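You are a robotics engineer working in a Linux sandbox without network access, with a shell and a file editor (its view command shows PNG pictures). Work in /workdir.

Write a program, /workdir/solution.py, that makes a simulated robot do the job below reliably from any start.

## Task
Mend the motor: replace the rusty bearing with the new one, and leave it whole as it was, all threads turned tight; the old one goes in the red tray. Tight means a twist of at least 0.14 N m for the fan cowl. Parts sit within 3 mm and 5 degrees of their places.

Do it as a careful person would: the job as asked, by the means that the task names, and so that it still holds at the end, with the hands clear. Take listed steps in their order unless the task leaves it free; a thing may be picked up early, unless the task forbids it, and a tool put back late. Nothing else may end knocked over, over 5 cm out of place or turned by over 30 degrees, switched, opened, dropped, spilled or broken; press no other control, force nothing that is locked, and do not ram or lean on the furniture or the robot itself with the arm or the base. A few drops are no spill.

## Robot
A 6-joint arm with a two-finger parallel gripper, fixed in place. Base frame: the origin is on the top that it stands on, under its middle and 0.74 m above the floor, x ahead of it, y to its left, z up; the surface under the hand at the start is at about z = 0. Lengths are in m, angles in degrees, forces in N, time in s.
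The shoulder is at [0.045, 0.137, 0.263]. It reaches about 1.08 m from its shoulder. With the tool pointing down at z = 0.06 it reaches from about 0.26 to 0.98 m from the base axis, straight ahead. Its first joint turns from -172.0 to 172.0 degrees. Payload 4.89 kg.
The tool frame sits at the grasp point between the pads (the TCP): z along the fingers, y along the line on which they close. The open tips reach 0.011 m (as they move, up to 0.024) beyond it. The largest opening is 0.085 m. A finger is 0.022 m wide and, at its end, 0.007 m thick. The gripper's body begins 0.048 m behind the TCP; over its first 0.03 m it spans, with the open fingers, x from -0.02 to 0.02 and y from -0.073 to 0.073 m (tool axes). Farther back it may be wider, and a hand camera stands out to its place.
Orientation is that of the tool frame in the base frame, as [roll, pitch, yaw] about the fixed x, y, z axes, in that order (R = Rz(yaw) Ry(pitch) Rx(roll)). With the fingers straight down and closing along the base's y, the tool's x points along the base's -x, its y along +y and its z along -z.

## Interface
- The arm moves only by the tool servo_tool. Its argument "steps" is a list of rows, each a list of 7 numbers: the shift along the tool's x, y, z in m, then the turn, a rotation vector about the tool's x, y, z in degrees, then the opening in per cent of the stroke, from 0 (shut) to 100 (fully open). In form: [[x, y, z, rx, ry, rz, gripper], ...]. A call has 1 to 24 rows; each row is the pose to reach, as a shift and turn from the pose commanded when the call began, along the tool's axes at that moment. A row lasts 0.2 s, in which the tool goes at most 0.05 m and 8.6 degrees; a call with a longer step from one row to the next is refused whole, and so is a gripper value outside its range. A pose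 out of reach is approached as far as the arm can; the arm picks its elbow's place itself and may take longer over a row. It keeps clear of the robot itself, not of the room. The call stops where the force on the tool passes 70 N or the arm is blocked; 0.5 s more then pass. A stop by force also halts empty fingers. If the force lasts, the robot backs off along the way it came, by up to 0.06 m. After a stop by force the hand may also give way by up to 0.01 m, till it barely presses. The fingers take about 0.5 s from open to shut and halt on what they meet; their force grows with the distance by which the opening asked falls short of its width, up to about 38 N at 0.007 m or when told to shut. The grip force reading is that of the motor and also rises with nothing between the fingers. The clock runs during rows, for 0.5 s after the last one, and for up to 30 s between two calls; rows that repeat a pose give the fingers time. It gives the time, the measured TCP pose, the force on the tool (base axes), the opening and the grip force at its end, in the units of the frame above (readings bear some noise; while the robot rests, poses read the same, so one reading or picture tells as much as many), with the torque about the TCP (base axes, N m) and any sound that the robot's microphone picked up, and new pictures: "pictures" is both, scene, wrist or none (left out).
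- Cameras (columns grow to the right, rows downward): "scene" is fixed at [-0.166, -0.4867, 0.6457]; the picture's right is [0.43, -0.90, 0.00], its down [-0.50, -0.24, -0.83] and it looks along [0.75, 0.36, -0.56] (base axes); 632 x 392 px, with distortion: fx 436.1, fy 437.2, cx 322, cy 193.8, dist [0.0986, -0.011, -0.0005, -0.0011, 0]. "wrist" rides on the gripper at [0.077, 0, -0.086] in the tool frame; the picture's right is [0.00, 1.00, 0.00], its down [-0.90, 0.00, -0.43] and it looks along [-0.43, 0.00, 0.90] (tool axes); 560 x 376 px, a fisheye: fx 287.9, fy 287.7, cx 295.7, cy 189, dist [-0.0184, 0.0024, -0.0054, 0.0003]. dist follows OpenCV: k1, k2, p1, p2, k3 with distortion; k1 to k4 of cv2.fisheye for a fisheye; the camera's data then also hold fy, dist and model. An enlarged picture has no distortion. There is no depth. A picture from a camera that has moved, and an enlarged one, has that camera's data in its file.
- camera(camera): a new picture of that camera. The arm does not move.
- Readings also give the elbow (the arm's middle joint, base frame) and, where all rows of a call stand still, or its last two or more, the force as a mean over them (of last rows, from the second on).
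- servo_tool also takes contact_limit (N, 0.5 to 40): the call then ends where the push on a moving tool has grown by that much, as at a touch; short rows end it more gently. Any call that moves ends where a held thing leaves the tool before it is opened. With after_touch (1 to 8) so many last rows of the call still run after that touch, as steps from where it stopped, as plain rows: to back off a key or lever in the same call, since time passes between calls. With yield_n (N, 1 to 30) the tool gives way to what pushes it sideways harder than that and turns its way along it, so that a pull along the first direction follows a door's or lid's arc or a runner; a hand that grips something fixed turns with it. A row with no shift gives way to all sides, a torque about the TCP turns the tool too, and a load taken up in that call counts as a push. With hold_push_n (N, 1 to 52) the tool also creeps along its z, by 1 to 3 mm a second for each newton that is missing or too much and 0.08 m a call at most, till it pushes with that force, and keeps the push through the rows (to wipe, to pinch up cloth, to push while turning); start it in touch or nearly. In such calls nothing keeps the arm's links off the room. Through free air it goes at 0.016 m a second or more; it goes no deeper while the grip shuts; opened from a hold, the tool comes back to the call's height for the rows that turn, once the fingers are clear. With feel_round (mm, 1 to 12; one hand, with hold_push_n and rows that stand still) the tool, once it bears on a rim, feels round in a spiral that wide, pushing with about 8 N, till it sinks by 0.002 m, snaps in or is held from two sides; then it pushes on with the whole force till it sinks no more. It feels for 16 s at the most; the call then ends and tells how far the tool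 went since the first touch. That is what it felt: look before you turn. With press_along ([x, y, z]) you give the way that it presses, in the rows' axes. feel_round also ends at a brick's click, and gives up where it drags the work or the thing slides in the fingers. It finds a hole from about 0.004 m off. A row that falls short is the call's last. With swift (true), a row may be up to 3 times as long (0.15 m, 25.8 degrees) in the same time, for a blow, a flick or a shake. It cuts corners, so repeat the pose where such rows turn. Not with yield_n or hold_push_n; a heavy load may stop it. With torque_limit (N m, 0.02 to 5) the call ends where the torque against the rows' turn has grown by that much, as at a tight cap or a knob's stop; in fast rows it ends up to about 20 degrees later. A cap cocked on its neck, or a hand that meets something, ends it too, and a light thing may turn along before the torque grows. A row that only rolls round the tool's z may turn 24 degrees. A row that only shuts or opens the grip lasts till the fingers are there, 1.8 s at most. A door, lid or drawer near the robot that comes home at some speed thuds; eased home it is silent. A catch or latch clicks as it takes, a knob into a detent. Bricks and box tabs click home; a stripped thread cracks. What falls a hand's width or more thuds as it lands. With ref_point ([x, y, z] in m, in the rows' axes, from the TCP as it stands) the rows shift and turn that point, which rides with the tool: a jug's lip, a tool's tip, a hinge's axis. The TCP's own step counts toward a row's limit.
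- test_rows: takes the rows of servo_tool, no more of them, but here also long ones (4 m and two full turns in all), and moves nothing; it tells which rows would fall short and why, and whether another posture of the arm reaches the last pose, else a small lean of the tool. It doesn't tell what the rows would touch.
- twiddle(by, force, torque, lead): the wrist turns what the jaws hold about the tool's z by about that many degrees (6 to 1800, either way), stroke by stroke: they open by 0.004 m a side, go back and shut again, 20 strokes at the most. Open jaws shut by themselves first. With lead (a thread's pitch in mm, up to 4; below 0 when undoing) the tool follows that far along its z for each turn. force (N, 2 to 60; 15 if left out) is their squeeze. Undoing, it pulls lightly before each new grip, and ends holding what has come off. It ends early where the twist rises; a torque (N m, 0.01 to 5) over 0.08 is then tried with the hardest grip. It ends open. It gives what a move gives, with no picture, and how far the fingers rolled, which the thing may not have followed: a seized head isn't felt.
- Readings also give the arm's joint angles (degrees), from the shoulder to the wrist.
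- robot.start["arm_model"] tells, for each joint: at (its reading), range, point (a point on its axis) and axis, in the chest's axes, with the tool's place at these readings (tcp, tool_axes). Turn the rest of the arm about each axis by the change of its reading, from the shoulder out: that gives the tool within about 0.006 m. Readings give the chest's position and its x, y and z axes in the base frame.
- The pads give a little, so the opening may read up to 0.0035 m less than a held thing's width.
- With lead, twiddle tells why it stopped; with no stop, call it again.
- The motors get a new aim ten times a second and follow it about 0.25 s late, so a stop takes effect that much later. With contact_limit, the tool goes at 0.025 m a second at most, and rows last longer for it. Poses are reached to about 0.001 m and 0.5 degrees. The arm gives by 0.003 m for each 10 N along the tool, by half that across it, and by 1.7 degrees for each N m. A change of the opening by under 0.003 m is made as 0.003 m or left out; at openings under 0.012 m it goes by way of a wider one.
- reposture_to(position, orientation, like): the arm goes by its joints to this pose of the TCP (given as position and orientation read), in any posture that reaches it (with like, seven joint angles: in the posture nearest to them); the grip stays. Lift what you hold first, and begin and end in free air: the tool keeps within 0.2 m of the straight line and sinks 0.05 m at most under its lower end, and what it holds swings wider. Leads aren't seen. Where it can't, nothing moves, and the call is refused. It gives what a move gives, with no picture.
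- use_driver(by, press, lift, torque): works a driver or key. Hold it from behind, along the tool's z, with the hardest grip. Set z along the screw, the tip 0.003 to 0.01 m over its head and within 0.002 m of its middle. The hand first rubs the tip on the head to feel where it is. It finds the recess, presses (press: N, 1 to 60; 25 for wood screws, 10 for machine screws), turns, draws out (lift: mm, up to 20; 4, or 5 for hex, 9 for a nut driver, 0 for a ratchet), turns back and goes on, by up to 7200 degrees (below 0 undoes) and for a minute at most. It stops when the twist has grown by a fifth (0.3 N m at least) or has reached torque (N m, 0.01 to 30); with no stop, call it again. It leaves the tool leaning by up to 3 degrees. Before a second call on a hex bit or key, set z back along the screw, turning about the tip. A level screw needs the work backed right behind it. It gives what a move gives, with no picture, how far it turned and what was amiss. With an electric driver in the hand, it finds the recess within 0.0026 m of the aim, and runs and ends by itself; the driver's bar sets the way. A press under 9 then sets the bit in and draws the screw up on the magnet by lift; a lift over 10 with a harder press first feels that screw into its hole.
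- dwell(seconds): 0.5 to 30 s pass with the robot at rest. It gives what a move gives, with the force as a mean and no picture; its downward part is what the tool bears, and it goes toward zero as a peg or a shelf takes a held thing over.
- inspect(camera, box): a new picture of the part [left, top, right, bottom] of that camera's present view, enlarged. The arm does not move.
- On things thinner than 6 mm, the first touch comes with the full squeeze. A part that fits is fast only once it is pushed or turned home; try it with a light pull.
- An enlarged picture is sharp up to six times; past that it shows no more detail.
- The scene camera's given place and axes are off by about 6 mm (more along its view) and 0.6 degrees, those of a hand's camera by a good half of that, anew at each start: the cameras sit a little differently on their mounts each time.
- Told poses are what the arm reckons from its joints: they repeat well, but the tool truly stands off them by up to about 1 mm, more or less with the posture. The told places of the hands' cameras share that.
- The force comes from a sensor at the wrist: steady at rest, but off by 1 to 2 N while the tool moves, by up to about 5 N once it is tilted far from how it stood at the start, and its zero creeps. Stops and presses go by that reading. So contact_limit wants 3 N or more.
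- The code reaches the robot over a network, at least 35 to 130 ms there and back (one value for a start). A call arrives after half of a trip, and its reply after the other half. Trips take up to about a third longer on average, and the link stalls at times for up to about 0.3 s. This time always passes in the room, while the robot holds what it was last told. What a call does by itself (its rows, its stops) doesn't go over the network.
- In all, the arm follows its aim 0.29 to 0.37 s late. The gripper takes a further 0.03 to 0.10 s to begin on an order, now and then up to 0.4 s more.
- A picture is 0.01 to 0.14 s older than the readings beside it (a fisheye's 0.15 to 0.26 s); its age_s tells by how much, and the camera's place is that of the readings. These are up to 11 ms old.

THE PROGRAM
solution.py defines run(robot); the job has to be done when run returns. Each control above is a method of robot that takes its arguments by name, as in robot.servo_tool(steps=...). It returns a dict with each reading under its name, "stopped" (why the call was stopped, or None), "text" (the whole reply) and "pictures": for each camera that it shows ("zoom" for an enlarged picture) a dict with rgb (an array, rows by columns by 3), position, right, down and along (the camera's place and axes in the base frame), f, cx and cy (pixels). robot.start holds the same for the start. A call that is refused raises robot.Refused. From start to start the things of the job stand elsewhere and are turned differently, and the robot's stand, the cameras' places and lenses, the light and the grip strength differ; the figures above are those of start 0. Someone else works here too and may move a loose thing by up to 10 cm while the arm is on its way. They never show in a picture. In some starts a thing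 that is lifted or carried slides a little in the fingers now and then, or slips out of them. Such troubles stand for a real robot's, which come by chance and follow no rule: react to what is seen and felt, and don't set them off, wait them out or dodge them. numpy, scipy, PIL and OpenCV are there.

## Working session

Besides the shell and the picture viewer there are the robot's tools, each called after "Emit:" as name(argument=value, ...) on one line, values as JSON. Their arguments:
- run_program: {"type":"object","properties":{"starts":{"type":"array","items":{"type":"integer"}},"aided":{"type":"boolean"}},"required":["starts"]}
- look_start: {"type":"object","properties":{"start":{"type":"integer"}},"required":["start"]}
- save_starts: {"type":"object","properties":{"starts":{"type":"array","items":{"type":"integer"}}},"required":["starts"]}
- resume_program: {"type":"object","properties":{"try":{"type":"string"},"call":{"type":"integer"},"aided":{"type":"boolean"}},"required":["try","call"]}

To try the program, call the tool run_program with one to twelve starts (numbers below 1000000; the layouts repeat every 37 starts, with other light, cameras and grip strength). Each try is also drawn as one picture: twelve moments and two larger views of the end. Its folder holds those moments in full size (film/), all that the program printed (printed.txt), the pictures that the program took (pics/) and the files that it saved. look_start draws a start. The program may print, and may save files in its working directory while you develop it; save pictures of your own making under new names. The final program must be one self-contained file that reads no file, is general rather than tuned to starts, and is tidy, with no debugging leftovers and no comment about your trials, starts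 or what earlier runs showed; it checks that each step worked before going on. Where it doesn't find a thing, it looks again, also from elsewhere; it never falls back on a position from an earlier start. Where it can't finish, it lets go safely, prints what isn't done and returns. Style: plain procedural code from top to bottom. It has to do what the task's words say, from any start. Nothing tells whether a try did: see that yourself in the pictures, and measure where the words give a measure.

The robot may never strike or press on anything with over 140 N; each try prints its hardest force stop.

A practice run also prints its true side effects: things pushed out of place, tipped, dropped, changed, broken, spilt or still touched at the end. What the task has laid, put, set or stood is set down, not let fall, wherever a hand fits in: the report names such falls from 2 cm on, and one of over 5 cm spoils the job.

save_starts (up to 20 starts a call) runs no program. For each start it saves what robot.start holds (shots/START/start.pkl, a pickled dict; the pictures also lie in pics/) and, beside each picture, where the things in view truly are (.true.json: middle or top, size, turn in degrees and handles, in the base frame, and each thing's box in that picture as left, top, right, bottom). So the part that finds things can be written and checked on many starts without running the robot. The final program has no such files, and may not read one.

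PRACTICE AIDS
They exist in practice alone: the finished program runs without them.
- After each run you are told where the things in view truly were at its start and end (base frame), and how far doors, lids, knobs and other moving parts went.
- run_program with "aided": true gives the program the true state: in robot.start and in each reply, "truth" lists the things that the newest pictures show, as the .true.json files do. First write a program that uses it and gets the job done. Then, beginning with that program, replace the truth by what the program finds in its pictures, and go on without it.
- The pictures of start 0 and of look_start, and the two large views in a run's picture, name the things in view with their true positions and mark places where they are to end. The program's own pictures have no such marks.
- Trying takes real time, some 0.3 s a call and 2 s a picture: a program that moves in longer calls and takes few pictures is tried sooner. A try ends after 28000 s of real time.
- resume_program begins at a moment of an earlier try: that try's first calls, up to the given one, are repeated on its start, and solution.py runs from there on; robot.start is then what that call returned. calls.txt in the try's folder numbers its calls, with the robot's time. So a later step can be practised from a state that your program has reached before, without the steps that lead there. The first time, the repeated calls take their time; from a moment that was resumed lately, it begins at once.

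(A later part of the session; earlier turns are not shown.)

Emit:
run_program(starts=[2,4,8,10,11,14,15,16,17,18,19,38], aided=true)

```text
start 2: the program ran to its end; ended at 1986 s after 578 calls; force stops 0; side effects: rm shield on the floor; picture: runs/034_start2/film.png
truly, at the start (base frame, m): new bearing middle [0.613, -0.275, 0.009], turned 21.0 degrees; motor fan middle [0.55, -0.115, 0.129], turned 0.0 degrees; fan cowl middle [0.55, -0.115, 0.116], turned 0.0 degrees; red tray top [0.31, -0.14, 0.004], turned 0.0 degrees; white spares tray middle [0.613, -0.275, 0.007], turned 21.0 degrees; red tray middle [0.31, -0.14, 0.015], turned 0.0 degrees
truly, at the end (base frame, m): new bearing middle [0.609, -0.274, 0.009], turned 25.0 degrees; rear end shield middle [-0.513, -1.409, -0.717], turned -37.0 degrees; motor fan middle [0.754, -0.215, 0.007], turned 0.0 degrees; fan cowl middle [0.406, -0.3, 0.028], turned -4.0 degrees; rusty bearing middle [0.55, -0.115, 0.111], turned 0.0 degrees; red tray top [0.31, -0.14, 0.004], turned 0.0 degrees; white spares tray middle [0.608, -0.272, 0.007], turned 24.0 degrees; leaflet middle [0.499, 0.119, 0.133], turned 10.0 degrees; red tray middle [0.31, -0.14, 0.015], turned 0.0 degrees
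INJECT end shield park>free_spot>go_over
end shield: it slipped out of the fingers
end shield: it had to be stood up first
INJECT end shield park>set_down>go_over
end shield: it slipped out of the fingers
INJECT end shield stand_up>set_down>go_over
end shield: it slipped out of the fingers
Stopped: the end shield is nowhere to be seen. Not done: park the end shield, scrap the rusty bearing, refit the new bearing, refit the end shield, refit the fan, refit the fan cowl

start 4: the program ran to its end; ended at 722 s after 341 calls; force stops 0; side effects: none; picture: runs/034_start4/film.png
truly, at the start (base frame, m): new bearing middle [0.329, -0.385, 0.008], turned 111.0 degrees; motor fan middle [0.266, -0.601, 0.129], turned 90.0 degrees; fan cowl middle [0.266, -0.601, 0.116], turned 90.0 degrees; red tray top [0.291, -0.841, 0.004], turned 90.0 degrees; white spares tray middle [0.329, -0.385, 0.007], turned 111.0 degrees; leaflet middle [-0.044, -0.599, 0.133], turned 87.0 degrees
truly, at the end (base frame, m): motor fan middle [0.266, -0.601, 0.129], turned 89.0 degrees; fan cowl middle [0.266, -0.601, 0.116], turned -85.0 degrees; rusty bearing middle [0.289, -0.843, 0.008], turned 90.0 degrees; red tray top [0.291, -0.841, 0.004], turned 90.0 degrees; white spares tray middle [0.329, -0.385, 0.007], turned 111.0 degrees; leaflet middle [-0.044, -0.599, 0.133], turned 87.0 degrees; red tray middle [0.291, -0.841, 0.015], turned 90.0 degrees
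INJECT fan cowl park>set_down>go_over
fan cowl: it slipped out of the fingers
INJECT new bearing take>rise
new bearing: it slipped out of the fingers
fan cowl: the fingers did not get hold of it
The motor is mended and the rusty bearing lies in the red tray.

start 8: the program ran to its end; ended at 767 s after 354 calls; force stops 0; side effects: none; picture: runs/034_start8/film.png
truly, at the start (base frame, m): new bearing middle [0.616, -0.207, 0.009], turned -9.0 degrees; motor fan middle [0.45, -0.215, 0.129], turned 0.0 degrees; fan cowl middle [0.45, -0.215, 0.116], turned 0.0 degrees; red tray top [0.21, -0.24, 0.004], turned 0.0 degrees; leaflet middle [0.465, 0.039, 0.133], turned -3.0 degrees; red tray middle [0.21, -0.24, 0.015], turned 0.0 degrees; white spares tray middle [0.616, -0.207, 0.007], turned -9.0 degrees
truly, at the end (base frame, m): motor fan middle [0.45, -0.215, 0.129], turned 0.0 degrees; fan cowl middle [0.45, -0.215, 0.116], turned 1.0 degrees; rusty bearing middle [0.204, -0.245, 0.009], turned 24.0 degrees; red tray top [0.21, -0.24, 0.004], turned 0.0 degrees; leaflet middle [0.465, 0.039, 0.133], turned -3.0 degrees; white spares tray middle [0.616, -0.207, 0.007], turned -9.0 degrees; red tray middle [0.21, -0.24, 0.015], turned 0.0 degrees
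INJECT end shield park>set_down>go_over
end shield: it slipped out of the fingers
INJECT end shield take>rise
end shield: it slipped out of the fingers
INJECT fan cowl take>rise
fan cowl: it slipped out of the fingers
The motor is mended and the rusty bearing lies in the red tray.

start 10: the program ran to its end; ended at 1991 s after 592 calls; force stops 0; side effects: none; picture: runs/034_start10/film.png
truly, at the start (base frame, m): new bearing middle [0.773, -0.119, 0.009], turned 12.0 degrees; motor fan middle [0.6, -0.165, 0.129], turned 0.0 degrees; fan cowl middle [0.6, -0.165, 0.116], turned 0.0 degrees; red tray top [0.36, -0.19, 0.004], turned 0.0 degrees; leaflet middle [0.535, 0.067, 0.133], turned 2.0 degrees
truly, at the end (base frame, m): new bearing middle [0.773, -0.119, 0.009], turned 12.0 degrees; rear end shield middle [0.6, -0.165, 0.108], turned 0.0 degrees; motor fan middle [0.6, -0.165, 0.129], turned 0.0 degrees; fan cowl middle [0.137, -0.46, 0.028], turned 99.0 degrees; red tray top [0.36, -0.19, 0.004], turned 0.0 degrees; red tray middle [0.36, -0.19, 0.015], turned 0.0 degrees
INJECT fan cowl park>free_spot>go_over
fan cowl: it slipped out of the fingers
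INJECT fan cowl set_down>go_over>rise
fan cowl: it slipped out of the fingers
fan cowl: it had to be stood up first
INJECT fan cowl stand_up>set_down>go_over
fan cowl: it slipped out of the fingers
fan cowl: the arm does not reach that way
fan cowl: the arm does not reach that way
fan cowl: the arm does not reach that way
fan cowl: the arm does not reach that way
Stopped: fan cowl: the arm does not reach that way. Not done: park the fan cowl, park the fan, park the end shield, scrap the rusty bearing, refit the new bearing, refit the end shield, refit the fan, refit the fan cowl

start 11: the program ran to its end; ended at 881 s after 383 calls; force stops 0; side effects: none; picture: runs/034_start11/film.png
truly, at the start (base frame, m): new bearing middle [0.396, -0.328, 0.009], turned -166.0 degrees; motor fan middle [0.55, -0.285, 0.129], turned -180.0 degrees; fan cowl middle [0.55, -0.285, 0.116], turned -180.0 degrees; red tray top [0.79, -0.26, 0.004], turned -180.0 degrees; white spares tray middle [0.396, -0.328, 0.007], turned -166.0 degrees; leaflet middle [0.577, -0.519, 0.133], turned 179.0 degrees
truly, at the end (base frame, m): motor fan middle [0.55, -0.285, 0.129], turned 180.0 degrees; fan cowl middle [0.55, -0.285, 0.116], turned -7.0 degrees; rusty bearing middle [0.788, -0.262, 0.009], turned 180.0 degrees; red tray top [0.79, -0.26, 0.004], turned -180.0 degrees; leaflet middle [0.577, -0.519, 0.133], turned 179.0 degrees; white spares tray middle [0.396, -0.328, 0.007], turned -166.0 degrees; red tray middle [0.79, -0.26, 0.015], turned -180.0 degrees
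INJECT fan cowl take>rise
fan cowl: it slipped out of the fingers
INJECT end shield take>rise
end shield: it slipped out of the fingers
INJECT end shield take>rise
end shield: it slipped out of the fingers
end shield: it had to be stood up first
The motor is mended and the rusty bearing lies in the red tray.

start 14: the program ran to its end; ended at 413 s after 195 calls; force stops 0; side effects: none; picture: runs/034_start14/film.png
truly, at the start (base frame, m): new bearing middle [0.331, -0.68, 0.009], turned -31.0 degrees; motor fan middle [0.272, -0.435, 0.129], turned -45.0 degrees; fan cowl middle [0.272, -0.435, 0.116], turned -45.0 degrees; red tray top [0.085, -0.283, 0.004], turned -45.0 degrees
truly, at the end (base frame, m): new bearing middle [0.331, -0.68, 0.009], turned -31.0 degrees; rear end shield middle [0.177, -0.632, 0.012], turned -45.0 degrees; motor fan middle [0.089, -0.564, 0.007], turned -48.0 degrees; fan cowl middle [0.053, -0.461, 0.028], turned -57.0 degrees; rusty bearing middle [0.086, -0.293, 0.009], turned -59.0 degrees; red tray top [0.091, -0.291, 0.004], turned -45.0 degrees; red tray middle [0.091, -0.291, 0.015], turned -45.0 degrees; leaflet middle [0.487, -0.347, 0.133], turned -52.0 degrees
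INJECT fan take>rise
fan: it slipped out of the fingers
INJECT rusty bearing take>rise
rusty bearing: it slipped out of the fingers
rusty bearing: the arm does not reach that way
rusty bearing: the arm does not reach that way
rusty bearing: the arm does not reach that way
rusty bearing: the arm does not reach that way
rusty bearing: the arm does not reach that way
rusty bearing: the arm does not reach that way
rusty bearing: the arm does not reach that way
Stopped: rusty bearing: the arm does not reach that way. Not done: scrap the rusty bearing, refit the new bearing, refit the end shield, refit the fan, refit the fan cowl

start 15: the program ran to its end; ended at 1961 s after 806 calls; force stops 0; side effects: none; picture: runs/034_start15/film.png
truly, at the start (base frame, m): new bearing middle [0.346, -0.33, 0.009], turned -142.0 degrees; motor fan middle [0.55, -0.285, 0.129], turned -180.0 degrees; fan cowl middle [0.55, -0.285, 0.116], turned -180.0 degrees; red tray top [0.79, -0.26, 0.004], turned -180.0 degrees; white spares tray middle [0.346, -0.33, 0.007], turned -142.0 degrees
truly, at the end (base frame, m): new bearing middle [0.295, -0.333, 0.009], turned -121.0 degrees; rear end shield middle [0.549, -0.047, 0.012], turned 6.0 degrees; motor fan middle [0.421, -0.1, 0.007], turned 175.0 degrees; fan cowl middle [0.657, -0.079, 0.028], turned -1.0 degrees; rusty bearing middle [0.788, -0.262, 0.009], turned 180.0 degrees; red tray top [0.79, -0.26, 0.004], turned -180.0 degrees; white spares tray middle [0.336, -0.337, 0.007], turned -141.0 degrees; leaflet middle [0.67, -0.562, 0.133], turned -166.0 degrees
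INJECT fan take>rise
fan: it slipped out of the fingers
INJECT end shield park>free_spot>go_over
end shield: it slipped out of the fingers
end shield: it is not between the fingers
end shield: it had to be stood up first
INJECT new bearing refit>put_on_shaft>go_over
new bearing: it slipped out of the fingers
new bearing: the fingers do not go down round it
new bearing: the fingers do not go down round it
new bearing: the fingers do not go down round it
new bearing: the fingers do not go down round it
new bearing: the fingers do not go down round it
new bearing: the fingers do not go down round it
new bearing: the fingers do not go down round it
Stopped: new bearing: the fingers do not go down round it. Not done: refit the new bearing, refit the end shield, refit the fan, refit the fan cowl

start 16: the program ran to its end; ended at 993 s after 211 calls; force stops 0; side effects: none; picture: runs/034_start16/film.png
truly, at the start (base frame, m): new bearing middle [0.31, -0.278, 0.009], turned -173.0 degrees; motor fan middle [0.55, -0.285, 0.129], turned -180.0 degrees; fan cowl middle [0.55, -0.285, 0.116], turned -180.0 degrees; red tray top [0.79, -0.26, 0.004], turned -180.0 degrees; red tray middle [0.79, -0.26, 0.015], turned -180.0 degrees; leaflet middle [0.424, -0.485, 0.133], turned -179.0 degrees; white spares tray middle [0.31, -0.278, 0.007], turned -173.0 degrees
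truly, at the end (base frame, m): new bearing middle [0.31, -0.278, 0.009], turned -173.0 degrees; rear end shield middle [0.55, -0.285, 0.108], turned -180.0 degrees; motor fan middle [0.55, -0.285, 0.129], turned -180.0 degrees; fan cowl middle [0.652, -0.216, 0.028], turned 35.0 degrees; red tray top [0.79, -0.26, 0.004], turned -180.0 degrees; white spares tray middle [0.31, -0.278, 0.007], turned -173.0 degrees
INJECT fan cowl park>free_spot>go_over
fan cowl: it slipped out of the fingers
Stopped: the fan cowl is nowhere to be seen. Not done: park the fan cowl, park the fan, park the end shield, scrap the rusty bearing, refit the new bearing, refit the end shield, refit the fan, refit the fan cowl

start 17: the program ran to its end; ended at 2151 s after 774 calls; force stops 0; side effects: none; picture: runs/034_start17/film.png
truly, at the start (base frame, m): new bearing middle [0.728, -0.209, 0.009], turned 16.0 degrees; motor fan middle [0.55, -0.165, 0.129], turned 0.0 degrees; fan cowl middle [0.55, -0.165, 0.116], turned 0.0 degrees; red tray top [0.31, -0.19, 0.004], turned 0.0 degrees; red tray middle [0.31, -0.19, 0.015], turned 0.0 degrees
truly, at the end (base frame, m): motor fan middle [0.55, -0.165, 0.129], turned 105.0 degrees; fan cowl middle [0.55, -0.165, 0.116], turned 2.0 degrees; rusty bearing middle [0.305, -0.194, 0.009], turned -10.0 degrees; red tray top [0.31, -0.19, 0.004], turned 0.0 degrees; leaflet middle [0.589, 0.04, 0.133], turned 17.0 degrees; white spares tray middle [0.727, -0.209, 0.007], turned 16.0 degrees; red tray middle [0.31, -0.19, 0.015], turned 0.0 degrees
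INJECT fan park>free_spot>go_over
fan: it slipped out of the fingers
fan: it slipped out of the fingers
INJECT fan stand_up>set_down>go_over
fan: it slipped out of the fingers
fan: it had to be stood up first
INJECT fan park>free_spot>go_over
fan: it slipped out of the fingers
fan: it had to be stood up first
new bearing: it slipped out of the fingers
The motor is mended and the rusty bearing lies in the red tray.

start 18: the program ran to its end; ended at 656 s after 296 calls; force stops 0; side effects: none; picture: runs/034_start18/film.png
truly, at the start (base frame, m): new bearing middle [0.459, -0.659, 0.009], turned -22.0 degrees; motor fan middle [0.343, -0.435, 0.129], turned -45.0 degrees; fan cowl middle [0.343, -0.435, 0.116], turned -45.0 degrees; red tray top [0.156, -0.283, 0.004], turned -45.0 degrees; leaflet middle [0.609, -0.353, 0.133], turned -37.0 degrees
truly, at the end (base frame, m): motor fan middle [0.343, -0.435, 0.129], turned -45.0 degrees; fan cowl middle [0.343, -0.435, 0.116], turned -42.0 degrees; rusty bearing middle [0.156, -0.281, 0.009], turned -45.0 degrees; red tray top [0.156, -0.282, 0.004], turned -45.0 degrees; leaflet middle [0.609, -0.353, 0.133], turned -37.0 degrees; red tray middle [0.156, -0.282, 0.015], turned -45.0 degrees; white spares tray middle [0.459, -0.659, 0.007], turned -22.0 degrees
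INJECT end shield take>rise
end shield: it slipped out of the fingers
The motor is mended and the rusty bearing lies in the red tray.

start 19: the program ran to its end; ended at 1189 s after 322 calls; force stops 0; side effects: rm shield on the floor; picture: runs/034_start19/film.png
truly, at the start (base frame, m): new bearing middle [0.788, -0.229, 0.009], turned 4.0 degrees; motor fan middle [0.6, -0.065, 0.129], turned 0.0 degrees; fan cowl middle [0.6, -0.065, 0.116], turned 0.0 degrees; red tray top [0.36, -0.09, 0.004], turned 0.0 degrees; leaflet middle [0.559, 0.121, 0.133], turned -9.0 degrees; white spares tray middle [0.788, -0.229, 0.007], turned 4.0 degrees; red tray middle [0.36, -0.09, 0.015], turned 0.0 degrees
truly, at the end (base frame, m): new bearing middle [0.788, -0.229, 0.009], turned 4.0 degrees; motor fan middle [0.561, -0.298, 0.007], turned 0.0 degrees; fan cowl middle [0.462, -0.246, 0.028], turned 0.0 degrees; rusty bearing middle [0.6, -0.065, 0.111], turned 0.0 degrees; red tray top [0.36, -0.09, 0.004], turned 0.0 degrees; white spares tray middle [0.788, -0.229, 0.007], turned 4.0 degrees; leaflet middle [0.559, 0.121, 0.133], turned -9.0 degrees
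INJECT end shield park>set_down>go_over
end shield: it slipped out of the fingers
Stopped: the end shield is nowhere to be seen. Not done: park the end shield, scrap the rusty bearing, refit the new bearing, refit the end shield, refit the fan, refit the fan cowl

start 38: the program ran to its end; ended at 668 s after 316 calls; force stops 0; side effects: none; picture: runs/034_start38/film.png
truly, at the start (base frame, m): new bearing middle [0.737, -0.341, 0.009], turned -7.0 degrees; motor fan middle [0.55, -0.215, 0.129], turned 0.0 degrees; fan cowl middle [0.55, -0.215, 0.116], turned 0.0 degrees; red tray top [0.31, -0.24, 0.004], turned 0.0 degrees; leaflet middle [0.54, -0.027, 0.133], turned -5.0 degrees
truly, at the end (base frame, m): motor fan middle [0.55, -0.215, 0.129], turned 0.0 degrees; fan cowl middle [0.55, -0.215, 0.116], turned 2.0 degrees; rusty bearing middle [0.311, -0.238, 0.009], turned -11.0 degrees; red tray top [0.31, -0.24, 0.004], turned 0.0 degrees; leaflet middle [0.54, -0.027, 0.133], turned -5.0 degrees; white spares tray middle [0.737, -0.341, 0.007], turned -7.0 degrees; red tray middle [0.31, -0.24, 0.015], turned 0.0 degrees
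INJECT fan cowl park>set_down>go_over
fan cowl: it slipped out of the fingers
INJECT new bearing take>rise
new bearing: it slipped out of the fingers
The motor is mended and the rusty bearing lies in the red tray.
```

```bash
cd /workdir; ls; ls dev; ls runs | tail -15; wc -l dev/main.py
```

```text
__pycache__
dev
pics
runs
shots
solution.py
start0
aided.py
build.sh
data.py
delta.pkl
e1.py
e2.py
e3.py
e4.py
e5.py
e6.py
e7.py
e8.py
exp1.py
exp3.py
exp4.py
lib.py
main.py
main_v1.py
main_v2.py
mk.sh
mk4.sh
mont.py
ortho0.py
pk.py
pr.sh
show.sh
sign.py
t1.py
t10.py
t11.py
t12.py
t2.py
t3.py
t4.py
t5.py
t6.py
t7.py
t8.py
t9.py
vision.py
wrap.py
031_start6
032_start5
033_start7
034_start10
034_start11
034_start14
034_start15
034_start16
034_start17
034_start18
034_start19
034_start2
034_start38
034_start4
034_start8
969 dev/main.py
```

```bash
cd /workdir; sed -n 1,480p dev/main.py
```

```text
"""Replace the rusty rear bearing of a small upright motor.

The cowl is unscrewed, the fan, the end shield and the old bearing are pulled off the shaft, and
the motor is built up again round the new bearing. Every part is found by the concentric rings on
its upper face. Lengths are in m, angles in degrees, forces in N.
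"""
from collections import namedtuple
from types import SimpleNamespace

import cv2
import numpy as np
from scipy import ndimage
from scipy.optimize import least_squares
from scipy.spatial.transform import Rotation

# seat: height of the part's underside on the motor; reach: TCP above that underside in a grip;
# press_gap: opening to press it home with; rings, under: radii of the edges on its two faces.
Part = namedtuple("Part", "name width height seat reach press_gap rings under")
COWL = Part("fan cowl", 0.056, 0.056, 0.088, 0.040, None,
            (0.028, 0.0236, 0.0196, 0.01755, 0.01355, 0.01155), (0.0278, 0.0263))
FAN = Part("fan", 0.046, 0.014, 0.122, 0.0235, 0.014, (0.02305, 0.02095, 0.00825, 0.00405), (0.0233, 0.004))
SHIELD = Part("end shield", 0.050, 0.023, 0.096, 0.0235, 0.019, (0.01945, 0.00575), (0.025, 0.0229))
OLD = Part("rusty bearing", 0.030, 0.009, 0.106, 0.0225, None, *[(0.015, 0.01245, 0.0077, 0.005)] * 2)
NEW = Part("new bearing", 0.030, 0.009, 0.106, 0.0245, 0.014, *[(0.0144, 0.0124, 0.00755, 0.0057)] * 2)

# top: middle of a part's upper face; normal: the way in which that face looks.
Pose = namedtuple("Pose", "top normal")

SHAFT_TIP = 0.138
COWL_TOP = COWL.seat + COWL.height
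COWL_TWIST = 0.25
TRAY_FLOOR = 0.004
SIGN_DISTANCE = 0.43  # the sign over the bench's back edge hangs this far behind the motor
CARRY_HEIGHT, SURVEY_HEIGHT, SIGN_CLEARANCE = 0.21, 0.36, 0.58

STROKE = 0.085
FINGERTIP = 0.0242  # the nearly shut fingers end this far beyond the TCP
BASE_AXIS = np.array([0.06, 0.0])
SHOULDER_OFFSET = 0.1335
UP = np.array([0.0, 0.0, 1.0])
LEAN_CAMERA_UP, LEAN_CAMERA_DOWN = 78, -48  # how far the hand can lean close over the bench
UPRIGHT = 8  # a part that leans less than this is taken as standing
LEAST_SHARE = 0.55  # of a face's rings that have to be seen
TRIES = 8

arm = SimpleNamespace()  # the robot, its last reading and the pose commanded to it
bench = SimpleNamespace()  # what has been found on the bench so far


class Unfinished(Exception):
    """The job cannot go on."""


class Retry(Exception):
    """The part is not where or as it should be and has to be taken afresh."""


class HemmedIn(Retry):
    """There is no room for the fingers round the part."""


# ---------------------------------------------------------------- pictures

def project(pic, points):
    """Pixels of points of the base frame."""
    axes = np.array([pic["right"], pic["down"], pic["along"]])
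    local = (np.asarray(points, float) - pic["position"]) @ axes.T
    x, y = np.moveaxis(local[..., :2] / np.maximum(local[..., 2:], 1e-6), -1, 0)
    radius = np.maximum(np.hypot(x, y), 1e-9)
    if pic.get("model") == "fisheye":
        angle = np.arctan(radius)
        scale = angle * np.polyval([*pic["dist"][::-1], 1], angle**2) / radius
        u, v = x * scale, y * scale
    else:
        k1, k2, p1, p2, k3 = pic.get("dist", [0] * 5)
        scale = np.polyval([k3, k2, k1, 1], radius**2)
        u = x * scale + 2 * p1 * x * y + p2 * (radius**2 + 2 * x * x)
        v = y * scale + 2 * p2 * x * y + p1 * (radius**2 + 2 * y * y)
    pixels = np.stack([pic["cx"] + pic["f"] * u, pic["cy"] + pic.get("fy", pic["f"]) * v], -1)
    return np.where((radius < 1.6)[..., None], pixels, -9.0)


def colours(pic, points):
    """Colours seen at an array of points; NaN outside the picture."""
    pixels = project(pic, points).astype(np.float32)
    rgb = cv2.remap(pic["rgb"].astype(np.float32), pixels.reshape(len(pixels), -1, 2), None,
                    cv2.INTER_LINEAR, borderValue=(np.nan,) * 3)
    return rgb.reshape(*pixels.shape[:-1], 3)


def smoothed(pic):
    return dict(pic, rgb=cv2.GaussianBlur(pic["rgb"], (5, 5), 0.9))


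def is_green(rgb):
    red, green, blue = np.moveaxis(rgb, -1, 0)
    return (green**2 > 1.25 * (red + 2) * (blue + 2)) & (green > 0.93 * np.maximum(red, blue))


def is_red(rgb):
    red, green, blue = np.moveaxis(rgb, -1, 0)
    return (red > 1.7 * np.maximum(green, blue) + 8) & (green < 1.35 * blue + 6)


def level_grid(centre, span, pitch):
    ticks = np.arange(-int(span / pitch), int(span / pitch) + 1) * pitch
    x, y = np.meshgrid(ticks, ticks, indexing="ij")
    return np.stack([x, y, np.zeros_like(x)], -1) + centre


def circle(radius, count=72):
    angles = np.linspace(0, 2 * np.pi, count, endpoint=False)
    return radius * np.stack([np.cos(angles), np.sin(angles), np.zeros(count)], -1)


def unit(vector):
    return vector / (np.linalg.norm(vector) + 1e-12)


def angle(first, second):
    return np.degrees(np.arctan2(np.linalg.norm(np.cross(first, second)), first @ second))


def tipping(start, end):
    """The shortest rotation that takes one direction to another."""
    return Rotation.from_rotvec(angle(start, end) * unit(np.cross(start, end)), degrees=True)


def tilt(pose):
    return angle(pose.normal, UP)


def lies_flat(pose):
    return not 25 < tilt(pose) < 155


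def best(scores, grid):
    return scores.max(), grid.reshape(-1, 3)[scores.argmax()]


def peaks(scores, grid, count, apart, least=0):
    """The best points of a scored grid, at some distance from each other."""
    for _ in range(count):
        score, point = best(scores, grid)
        if score > least:
            yield point
        scores = np.where(np.linalg.norm(grid - point, axis=-1) < apart, 0, scores)


def motor_candidates(pic):
    """Places where a black cylinder seems to stand over a dark plate on the green bench."""
    pic = smoothed(pic)
    grid = level_grid(np.zeros(3), 0.85, 0.005)
    toward = (pic["position"] - grid) * [1, 1, 0]
    toward /= np.linalg.norm(toward, axis=-1, keepdims=True) + 1e-9
    across = np.cross(UP, toward)
    level = np.median(pic["rgb"][is_green(pic["rgb"].astype(float))][:, 1])

    def sample(offsets):
        return np.stack([colours(pic, grid + a * toward + b * across + z * UP) for a, b, z in offsets])

    def dark(rgb, limit):
        return ((rgb.max(-1) < limit * level) & ~is_green(rgb)).mean(0)

    cowl = sample([(0, b, z) for b in (-0.02, 0, 0.02) for z in (0.095, 0.115, 0.135)])
    beside = sample([(0, -0.04, 0.12), (0, 0.04, 0.12), (-0.04, 0, COWL_TOP)])
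    plate = sample([p + 0.01 * UP for p in circle(0.046, 8) if p[0] > -0.01])
    around = sample([p for p in circle(0.1, 16) if p[0] > -0.01])
    scores = 2 * dark(cowl, 0.75) + 1 - dark(beside, 0.75) + dark(plate, 1.3) + is_green(around).mean(0)
    in_reach = np.abs(np.linalg.norm(grid, axis=-1) - 0.58) < 0.27
    return [point[:2] for point in peaks(ndimage.gaussian_filter(scores, 1) * in_reach, grid, 3, 0.08)]


def red_tray(pic, near, span):
    """Middle of the largest broad red patch, or None."""
    grid = level_grid([*near, 0.02], span, 0.002)
    red = ndimage.binary_fill_holes(is_red(colours(smoothed(pic), grid)))
    labels, count = ndimage.label(ndimage.binary_opening(red, iterations=10))
    if not count:
        return None
    patch = labels == 1 + np.bincount(labels.ravel())[1:].argmax()
    return grid[patch].mean(0)[:2] if patch.sum() * 0.002**2 > 0.004 else None


def ring_scores(pic, radii, centre, normal, span, pitch):
    """For each point of a grid on a plane, how well edges run round it at the radii (up to 1)."""
    flat = level_grid(np.zeros(3), span + max(radii), pitch)
    grid = centre + flat @ tipping(UP, normal).as_matrix().T
    view = cv2.GaussianBlur(np.log(colours(pic, grid) + 12), (5, 5), 0.9)
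    slope = np.nan_to_num(np.gradient(view, axis=0) + 1j * np.gradient(view, axis=1))
    edges = (slope**2).sum(-1) / ((np.abs(slope) ** 2).sum(-1) + 0.006)
    offsets = level_grid(np.zeros(3), max(radii) + 2 * pitch, pitch) @ [1, 1j, 0]
    bands = [np.clip(1 - np.abs(np.abs(offsets) - radius) / pitch, 0, 1) for radius in radii]
    kernel = np.mean([band / band.sum() for band in bands], 0) * np.exp(2j * np.angle(offsets))
    scores = cv2.filter2D(edges.real, -1, kernel.real) + cv2.filter2D(edges.imag, -1, kernel.imag)
    return np.where(np.abs(flat).max(-1) <= span, scores, 0), grid


def best_rings(pic, radii, centre, normal, span, rises, pitch):
    """Score and middle of the best rings on several parallel planes."""
    trials = [best(*ring_scores(pic, radii, centre + rise * normal, normal, span, pitch)) for rise in rises]
    return max(trials, key=lambda trial: trial[0])


def fit_rings(pic, radii, centre, normal):
    """Fit concentric circles to the edges near them: centre, normal and share of them seen."""
    spokes = np.tile(circle(1.0), (len(radii), 1))
    sizes = np.repeat(radii, len(spokes) // len(radii))
    first, plane = np.array([*centre, 0, 0]), tipping(UP, normal)

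    def lean(values):
        return plane * Rotation.from_rotvec([*values[3:], 0])

    def misfit(values, rays, wanted):
        axis = lean(values).apply(UP)
        hits = pic["position"] + rays * ((values[:3] - pic["position"]) @ axis / (rays @ axis))[:, None]
        prior = (values - first) * [0.02, 0.02, 0.02, 0.002, 0.002]
        return np.r_[np.linalg.norm(hits - values[:3], axis=1) - wanted, prior]

    values = first
    for window in (0.0014, 0.001, 0.0007):
        lengths = sizes[:, None] + np.arange(-window, window, 0.00005)
        lines = values[:3] + lean(values).apply(spokes)[:, None] * lengths[..., None]
        profile = cv2.GaussianBlur(np.log(colours(pic, lines) + 12), (9, 1), 2)
        contrast = np.nan_to_num(np.linalg.norm(profile[:, 8:] - profile[:, :-8], axis=-1))
        edge = contrast.argmax(1)
        sharp = (contrast.max(1) > 0.06) & (edge > 0) & (edge < contrast.shape[1] - 1)
        rays = lines[np.arange(len(lines)), edge + 4][sharp] - pic["position"]
        fit = least_squares(misfit, values, args=(rays, sizes[sharp]), loss="cauchy", f_scale=0.00015,
                            x_scale=[0.001] * 3 + [0.03] * 2)
        values = fit.x
    return values[:3], lean(values).apply(UP), (np.abs(fit.fun[:-5]) < 0.0003).sum() / len(sizes)


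def face_fits(pic, part, upper, centre, normal):
    """Tell apart, by their colour and by the fan's blades, the faces whose rings are alike."""
    inner, outer = (np.nan_to_num(colours(pic, centre + tipping(UP, normal).apply(circle(radius, 144))))
                    for radius in (0.01, 0.016))
    red, green, blue = np.median(inner, 0)
    bladed = np.abs(np.diff(np.log(outer[:, 1] + 12))).mean() > 0.075
    if part in (OLD, NEW):
        return (blue > 1.35 * max(red, green)) == (part is NEW)
    if part is COWL:
        return green < 130
    if part is FAN and upper:
        return bladed
    return not bladed and green > 70 and blue < 1.5 * red and green < 1.3 * red


def pose_in(pic, part, guess, span, rises):
    """A part's pose near a guessed one, from the face turned to the camera, and the share seen."""
    side = np.sign(guess.normal @ (pic["position"] - guess.top))
    radii, depth = (part.rings, 0) if side > 0 else (part.under, part.height)
    score, centre = best_rings(pic, radii, guess.top - depth * guess.normal, side * guess.normal, span, rises, 0.0005)
    centre, outward, share = fit_rings(pic, radii, centre, side * guess.normal)
    if score < 0.3 or not face_fits(pic, part, side > 0, centre, outward):
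        share = 0
    return Pose(centre + depth * side * outward, side * outward), share


def above_bench(part, pose):
    lowest = pose.top[2] - part.height * max(0, pose.normal[2]) - part.width / 2 * np.hypot(*pose.normal[:2])
    return lowest > -0.006


def likely_poses(pic, part, near):
    """The poses round a point, however tilted, that suit one picture best."""
    sight = unit(pic["position"] - near)
    ways = np.vstack([circle(np.sin(lean), int(1 + 42 * np.sin(lean))) + np.cos(lean) * UP
                      for lean in np.radians([0, 10, 20, 30, 40, 90])])
    for radii, depth, side in ((part.rings, 0, 1), (part.under, part.height, -1)):
        trials = [(*best_rings(pic, radii, near, way, 0.03, np.arange(-4, 5) * 0.009, 0.001), way)
                  for way in ways[ways @ sight > 0.25]]
        for _, centre, way in sorted(trials, key=lambda trial: -trial[0])[:5]:
            pose, share = pose_in(pic, part, Pose(centre - depth * way, side * way), 0.003, (-0.004, 0, 0.004))
            if share > 0.4 and above_bench(part, pose):
                yield pose


def shares_seen(pics, part, pose):
    """How much of a part in a given pose each picture shows, the best first."""
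    fits = [pose_in(pic, part, pose, 0.006, (-0.003, 0, 0.003)) for pic in pics]
    return sorted((share * (angle(seen.normal, pose.normal) < 10) for seen, share in fits), reverse=True)


# ---------------------------------------------------------------- the arm

def call(control, **arguments):
    arm.reading = getattr(arm.robot, control)(**arguments)
    arm.snapped |= "snap" in arm.reading["text"]
    return arm.reading


def measured_place():
    return np.array(arm.reading["position"], float)


def measured_turn():
    return Rotation.from_euler("xyz", arm.reading["orientation"], degrees=True)


def adopt_measured_pose():
    arm.place, arm.turn = measured_place(), measured_turn()


def push():
    """Force with which the hand presses down."""
    return arm.reading["wrist_force"][2]


def first_joint(place):
    x, y = place[:2] - BASE_AXIS
    return np.degrees(np.arctan2(y, x) - np.arcsin(min(1, SHOULDER_OFFSET / np.hypot(x, y))))


def at_ease(xy, nearest=0.36, farthest=0.83):
    """The nearest place at which the arm is neither folded back nor stretched out."""
    distance = np.linalg.norm(xy - BASE_AXIS)
    return BASE_AXIS + (xy - BASE_AXIS) * np.clip(distance, nearest, farthest) / distance


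def pointing_down(place, roll):
    """The fingers straight down at a place, with the last joint at the given angle."""
    return Rotation.from_euler("xyz", [180, 0, 180 + first_joint(place) - roll], degrees=True)


def camera_toward(place, way, limit=170):
    """The fingers straight down, the camera on the given side as far as the last joint allows."""
    roll = first_joint(place) - np.degrees(np.arctan2(-way[1], -way[0]))
    return pointing_down(place, np.clip((roll + 180) % 360 - 180, -limit, limit))


def working_turn(xy):
    """Keep the camera's side of the hand away from the leaflet, or from the motor when beside it."""
    outward = xy - bench.motor
    return camera_toward(xy, outward if 0.02 < np.linalg.norm(outward) < 0.16 else bench.front, 150)


def leaning(xy, way, lean):
    """The hand leaning back in a direction, the camera on top for a positive lean, else below."""
    return camera_toward(xy, way if lean < 0 else -way) * Rotation.from_euler("y", lean, degrees=True)


def straightened(turn):
    return tipping(turn.apply(UP), -UP) * turn


def path_to(place, turn):
    """Shift and swing to a pose in the tool's axes, rolling the way round that the wrist can."""
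    swing = (arm.turn.inv() * turn).as_rotvec(degrees=True)
    roll = arm.reading["joint angles"][-1] + swing[2] + first_joint(place) - first_joint(arm.place)
    if abs(roll) > 180 and abs(swing[2]) > 20:
        swing *= 1 - 360 / np.linalg.norm(swing)
    return arm.turn.inv().apply(place - arm.place), swing


def move(place=None, turn=None, step=0.04, **options):
    """Go straight to a pose and let the arm settle; return whether a touch ended the move."""
    place = arm.place if place is None else np.array(place, float)
    turn = arm.turn if turn is None else turn
    for _ in range(20):
        shift, swing = path_to(place, turn)
        count = int(max(1, np.ceil(np.linalg.norm(shift) / step - 0.01), np.ceil(np.linalg.norm(swing) / 8)))
        shares = np.minimum(np.arange(1, min(count + 2, 22) + 1) / count, 1)
        rows = [[*(share * shift).tolist(), *(share * swing).tolist(), arm.opening] for share in shares]
        reading = call("servo_tool", steps=rows, **options)
        stop, way, done = reading["stopped"] or "", arm.turn.apply(shift), shares[-1]
        if "measured one" in stop:
            adopt_measured_pose()
        else:
            if stop:
                done = np.clip((measured_place() - arm.place) @ way / (way @ way + 1e-12), 0, 1)
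            arm.place = arm.place + done * way
            arm.turn = arm.turn * Rotation.from_rotvec(done * swing, degrees=True)
        if "passed its limit" in stop or "blocked" in stop:
            adopt_measured_pose()
            raise Unfinished("the arm has run into something")
        if "out of reach" in reading["text"]:
            adopt_measured_pose()
            raise Retry("the arm does not reach that way")
        if arm.held and abs(reading["grip_width"] - arm.held.width) > 0.005:
            bench.seen[arm.held], arm.held = measured_place()[:2], None
            raise Retry("it slipped out of the fingers")
        if "left the tool" not in stop and (stop or done == 1):
            return bool(stop)
    raise Unfinished("a move does not come to its end")


def at_height(z):
    return np.array([*arm.place[:2], z])


def rise(z, step=0.02):
    if arm.place[2] < z:
        move(at_height(z), step=step)


def lower(z, step=0.005):
    """Go down feeling for a touch; return whether there was one."""
    return move(at_height(z), step=step, contact_limit=4)


def open_to(width):
    arm.opening = float(min(100, 100 * width / STROKE))
    arm.held = None
    move()


def go_over(xy, z, turn=None):
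    """Cross at a safe height with the fingers down, then come down to z over a place."""
    turn = working_turn(xy) if turn is None else turn
    if np.linalg.norm(xy - arm.place[:2]) < 0.02 and (arm.turn.inv() * turn).magnitude() < 0.2:
        height = max(z, arm.place[2])
        move([*xy, height], turn)
    else:
        height = max(z, CARRY_HEIGHT)
        rise(CARRY_HEIGHT)
        if angle(arm.turn.apply(UP), -UP) > 5:
            move(turn=straightened(arm.turn))
        move([*xy, height], straightened(turn), step=0.02 if arm.held else 0.04)
    if np.linalg.norm(measured_place() - arm.place) > 0.0012 or (measured_turn().inv() * turn).magnitude() > 0.012:
        adopt_measured_pose()
        move([*xy, height], turn)
    if height > z + 0.001 and move([*xy, z], step=0.01, contact_limit=6):
        rise(CARRY_HEIGHT)
        raise Retry("something is in the way")


def reachable(place, turn):
    shift, swing = path_to(np.array(place), turn)
    reply = arm.robot.test_rows(steps=[[*shift.tolist(), *swing.tolist(), arm.opening]])
    return "short" not in reply["text"]


# ---------------------------------------------------------------- looking

def corrected(pic):
    return dict(pic, position=pic["position"] + measured_turn().apply(arm.camera_error))


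def wrist_picture():
    return corrected(arm.robot.camera(camera="wrist")["pictures"]["wrist"])


def close_up(point, radius):
    """An enlarged wrist picture of the surroundings of a point."""
    start = arm.robot.start
    lens = start["pictures"]["wrist"]
    since = measured_turn() * Rotation.from_euler("xyz", start["orientation"], degrees=True).inv()
    lens = dict(lens, position=measured_place() + since.apply(lens["position"] - start["position"]),
                **{axis: since.apply(lens[axis]) for axis in ("right", "down", "along")})
    size = np.array(lens["rgb"].shape[1::-1])
    half = int(np.clip(lens["f"] * radius / np.linalg.norm(point - lens["position"]), 20, size.min() / 2))
    middle = np.clip(project(lens, point), half, size - half).astype(int)
    reply = arm.robot.inspect(camera="wrist", box=[*(middle - half).tolist(), *(middle + half).tolist()])
    return corrected(reply["pictures"]["zoom"])


def look_at(part, top, span=0.012, rises=(-0.005, 0, 0.005)):
    """The pose of a part that a close-up shows about upright with its top near a point, or None."""
    guess = Pose(np.array(top, float), UP)
    pose, share = pose_in(close_up(guess.top, part.width / 2 + span + 0.005), part, guess, span, rises)
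    return pose if share >= LEAST_SHARE and above_bench(part, pose) else None


def on_shaft(pose):
    return np.linalg.norm(pose.top[:2] - bench.motor) < 0.005 and tilt(pose) < 20


def look_on_motor(part):
    """The part's pose if it is on the shaft, at its seat or above it."""
    top = part.seat + part.height
    go_over(bench.motor, max(0.19, top + 0.06))
    pose = look_at(part, [*bench.motor, top + 0.008], rises=np.arange(-0.008, 0.013, 0.004))
    return pose if pose and on_shaft(pose) else None


def look_in_hand(part):
    """The pose of the part between the fingers."""
    guess = measured_place() + (part.height - part.reach) * UP
```

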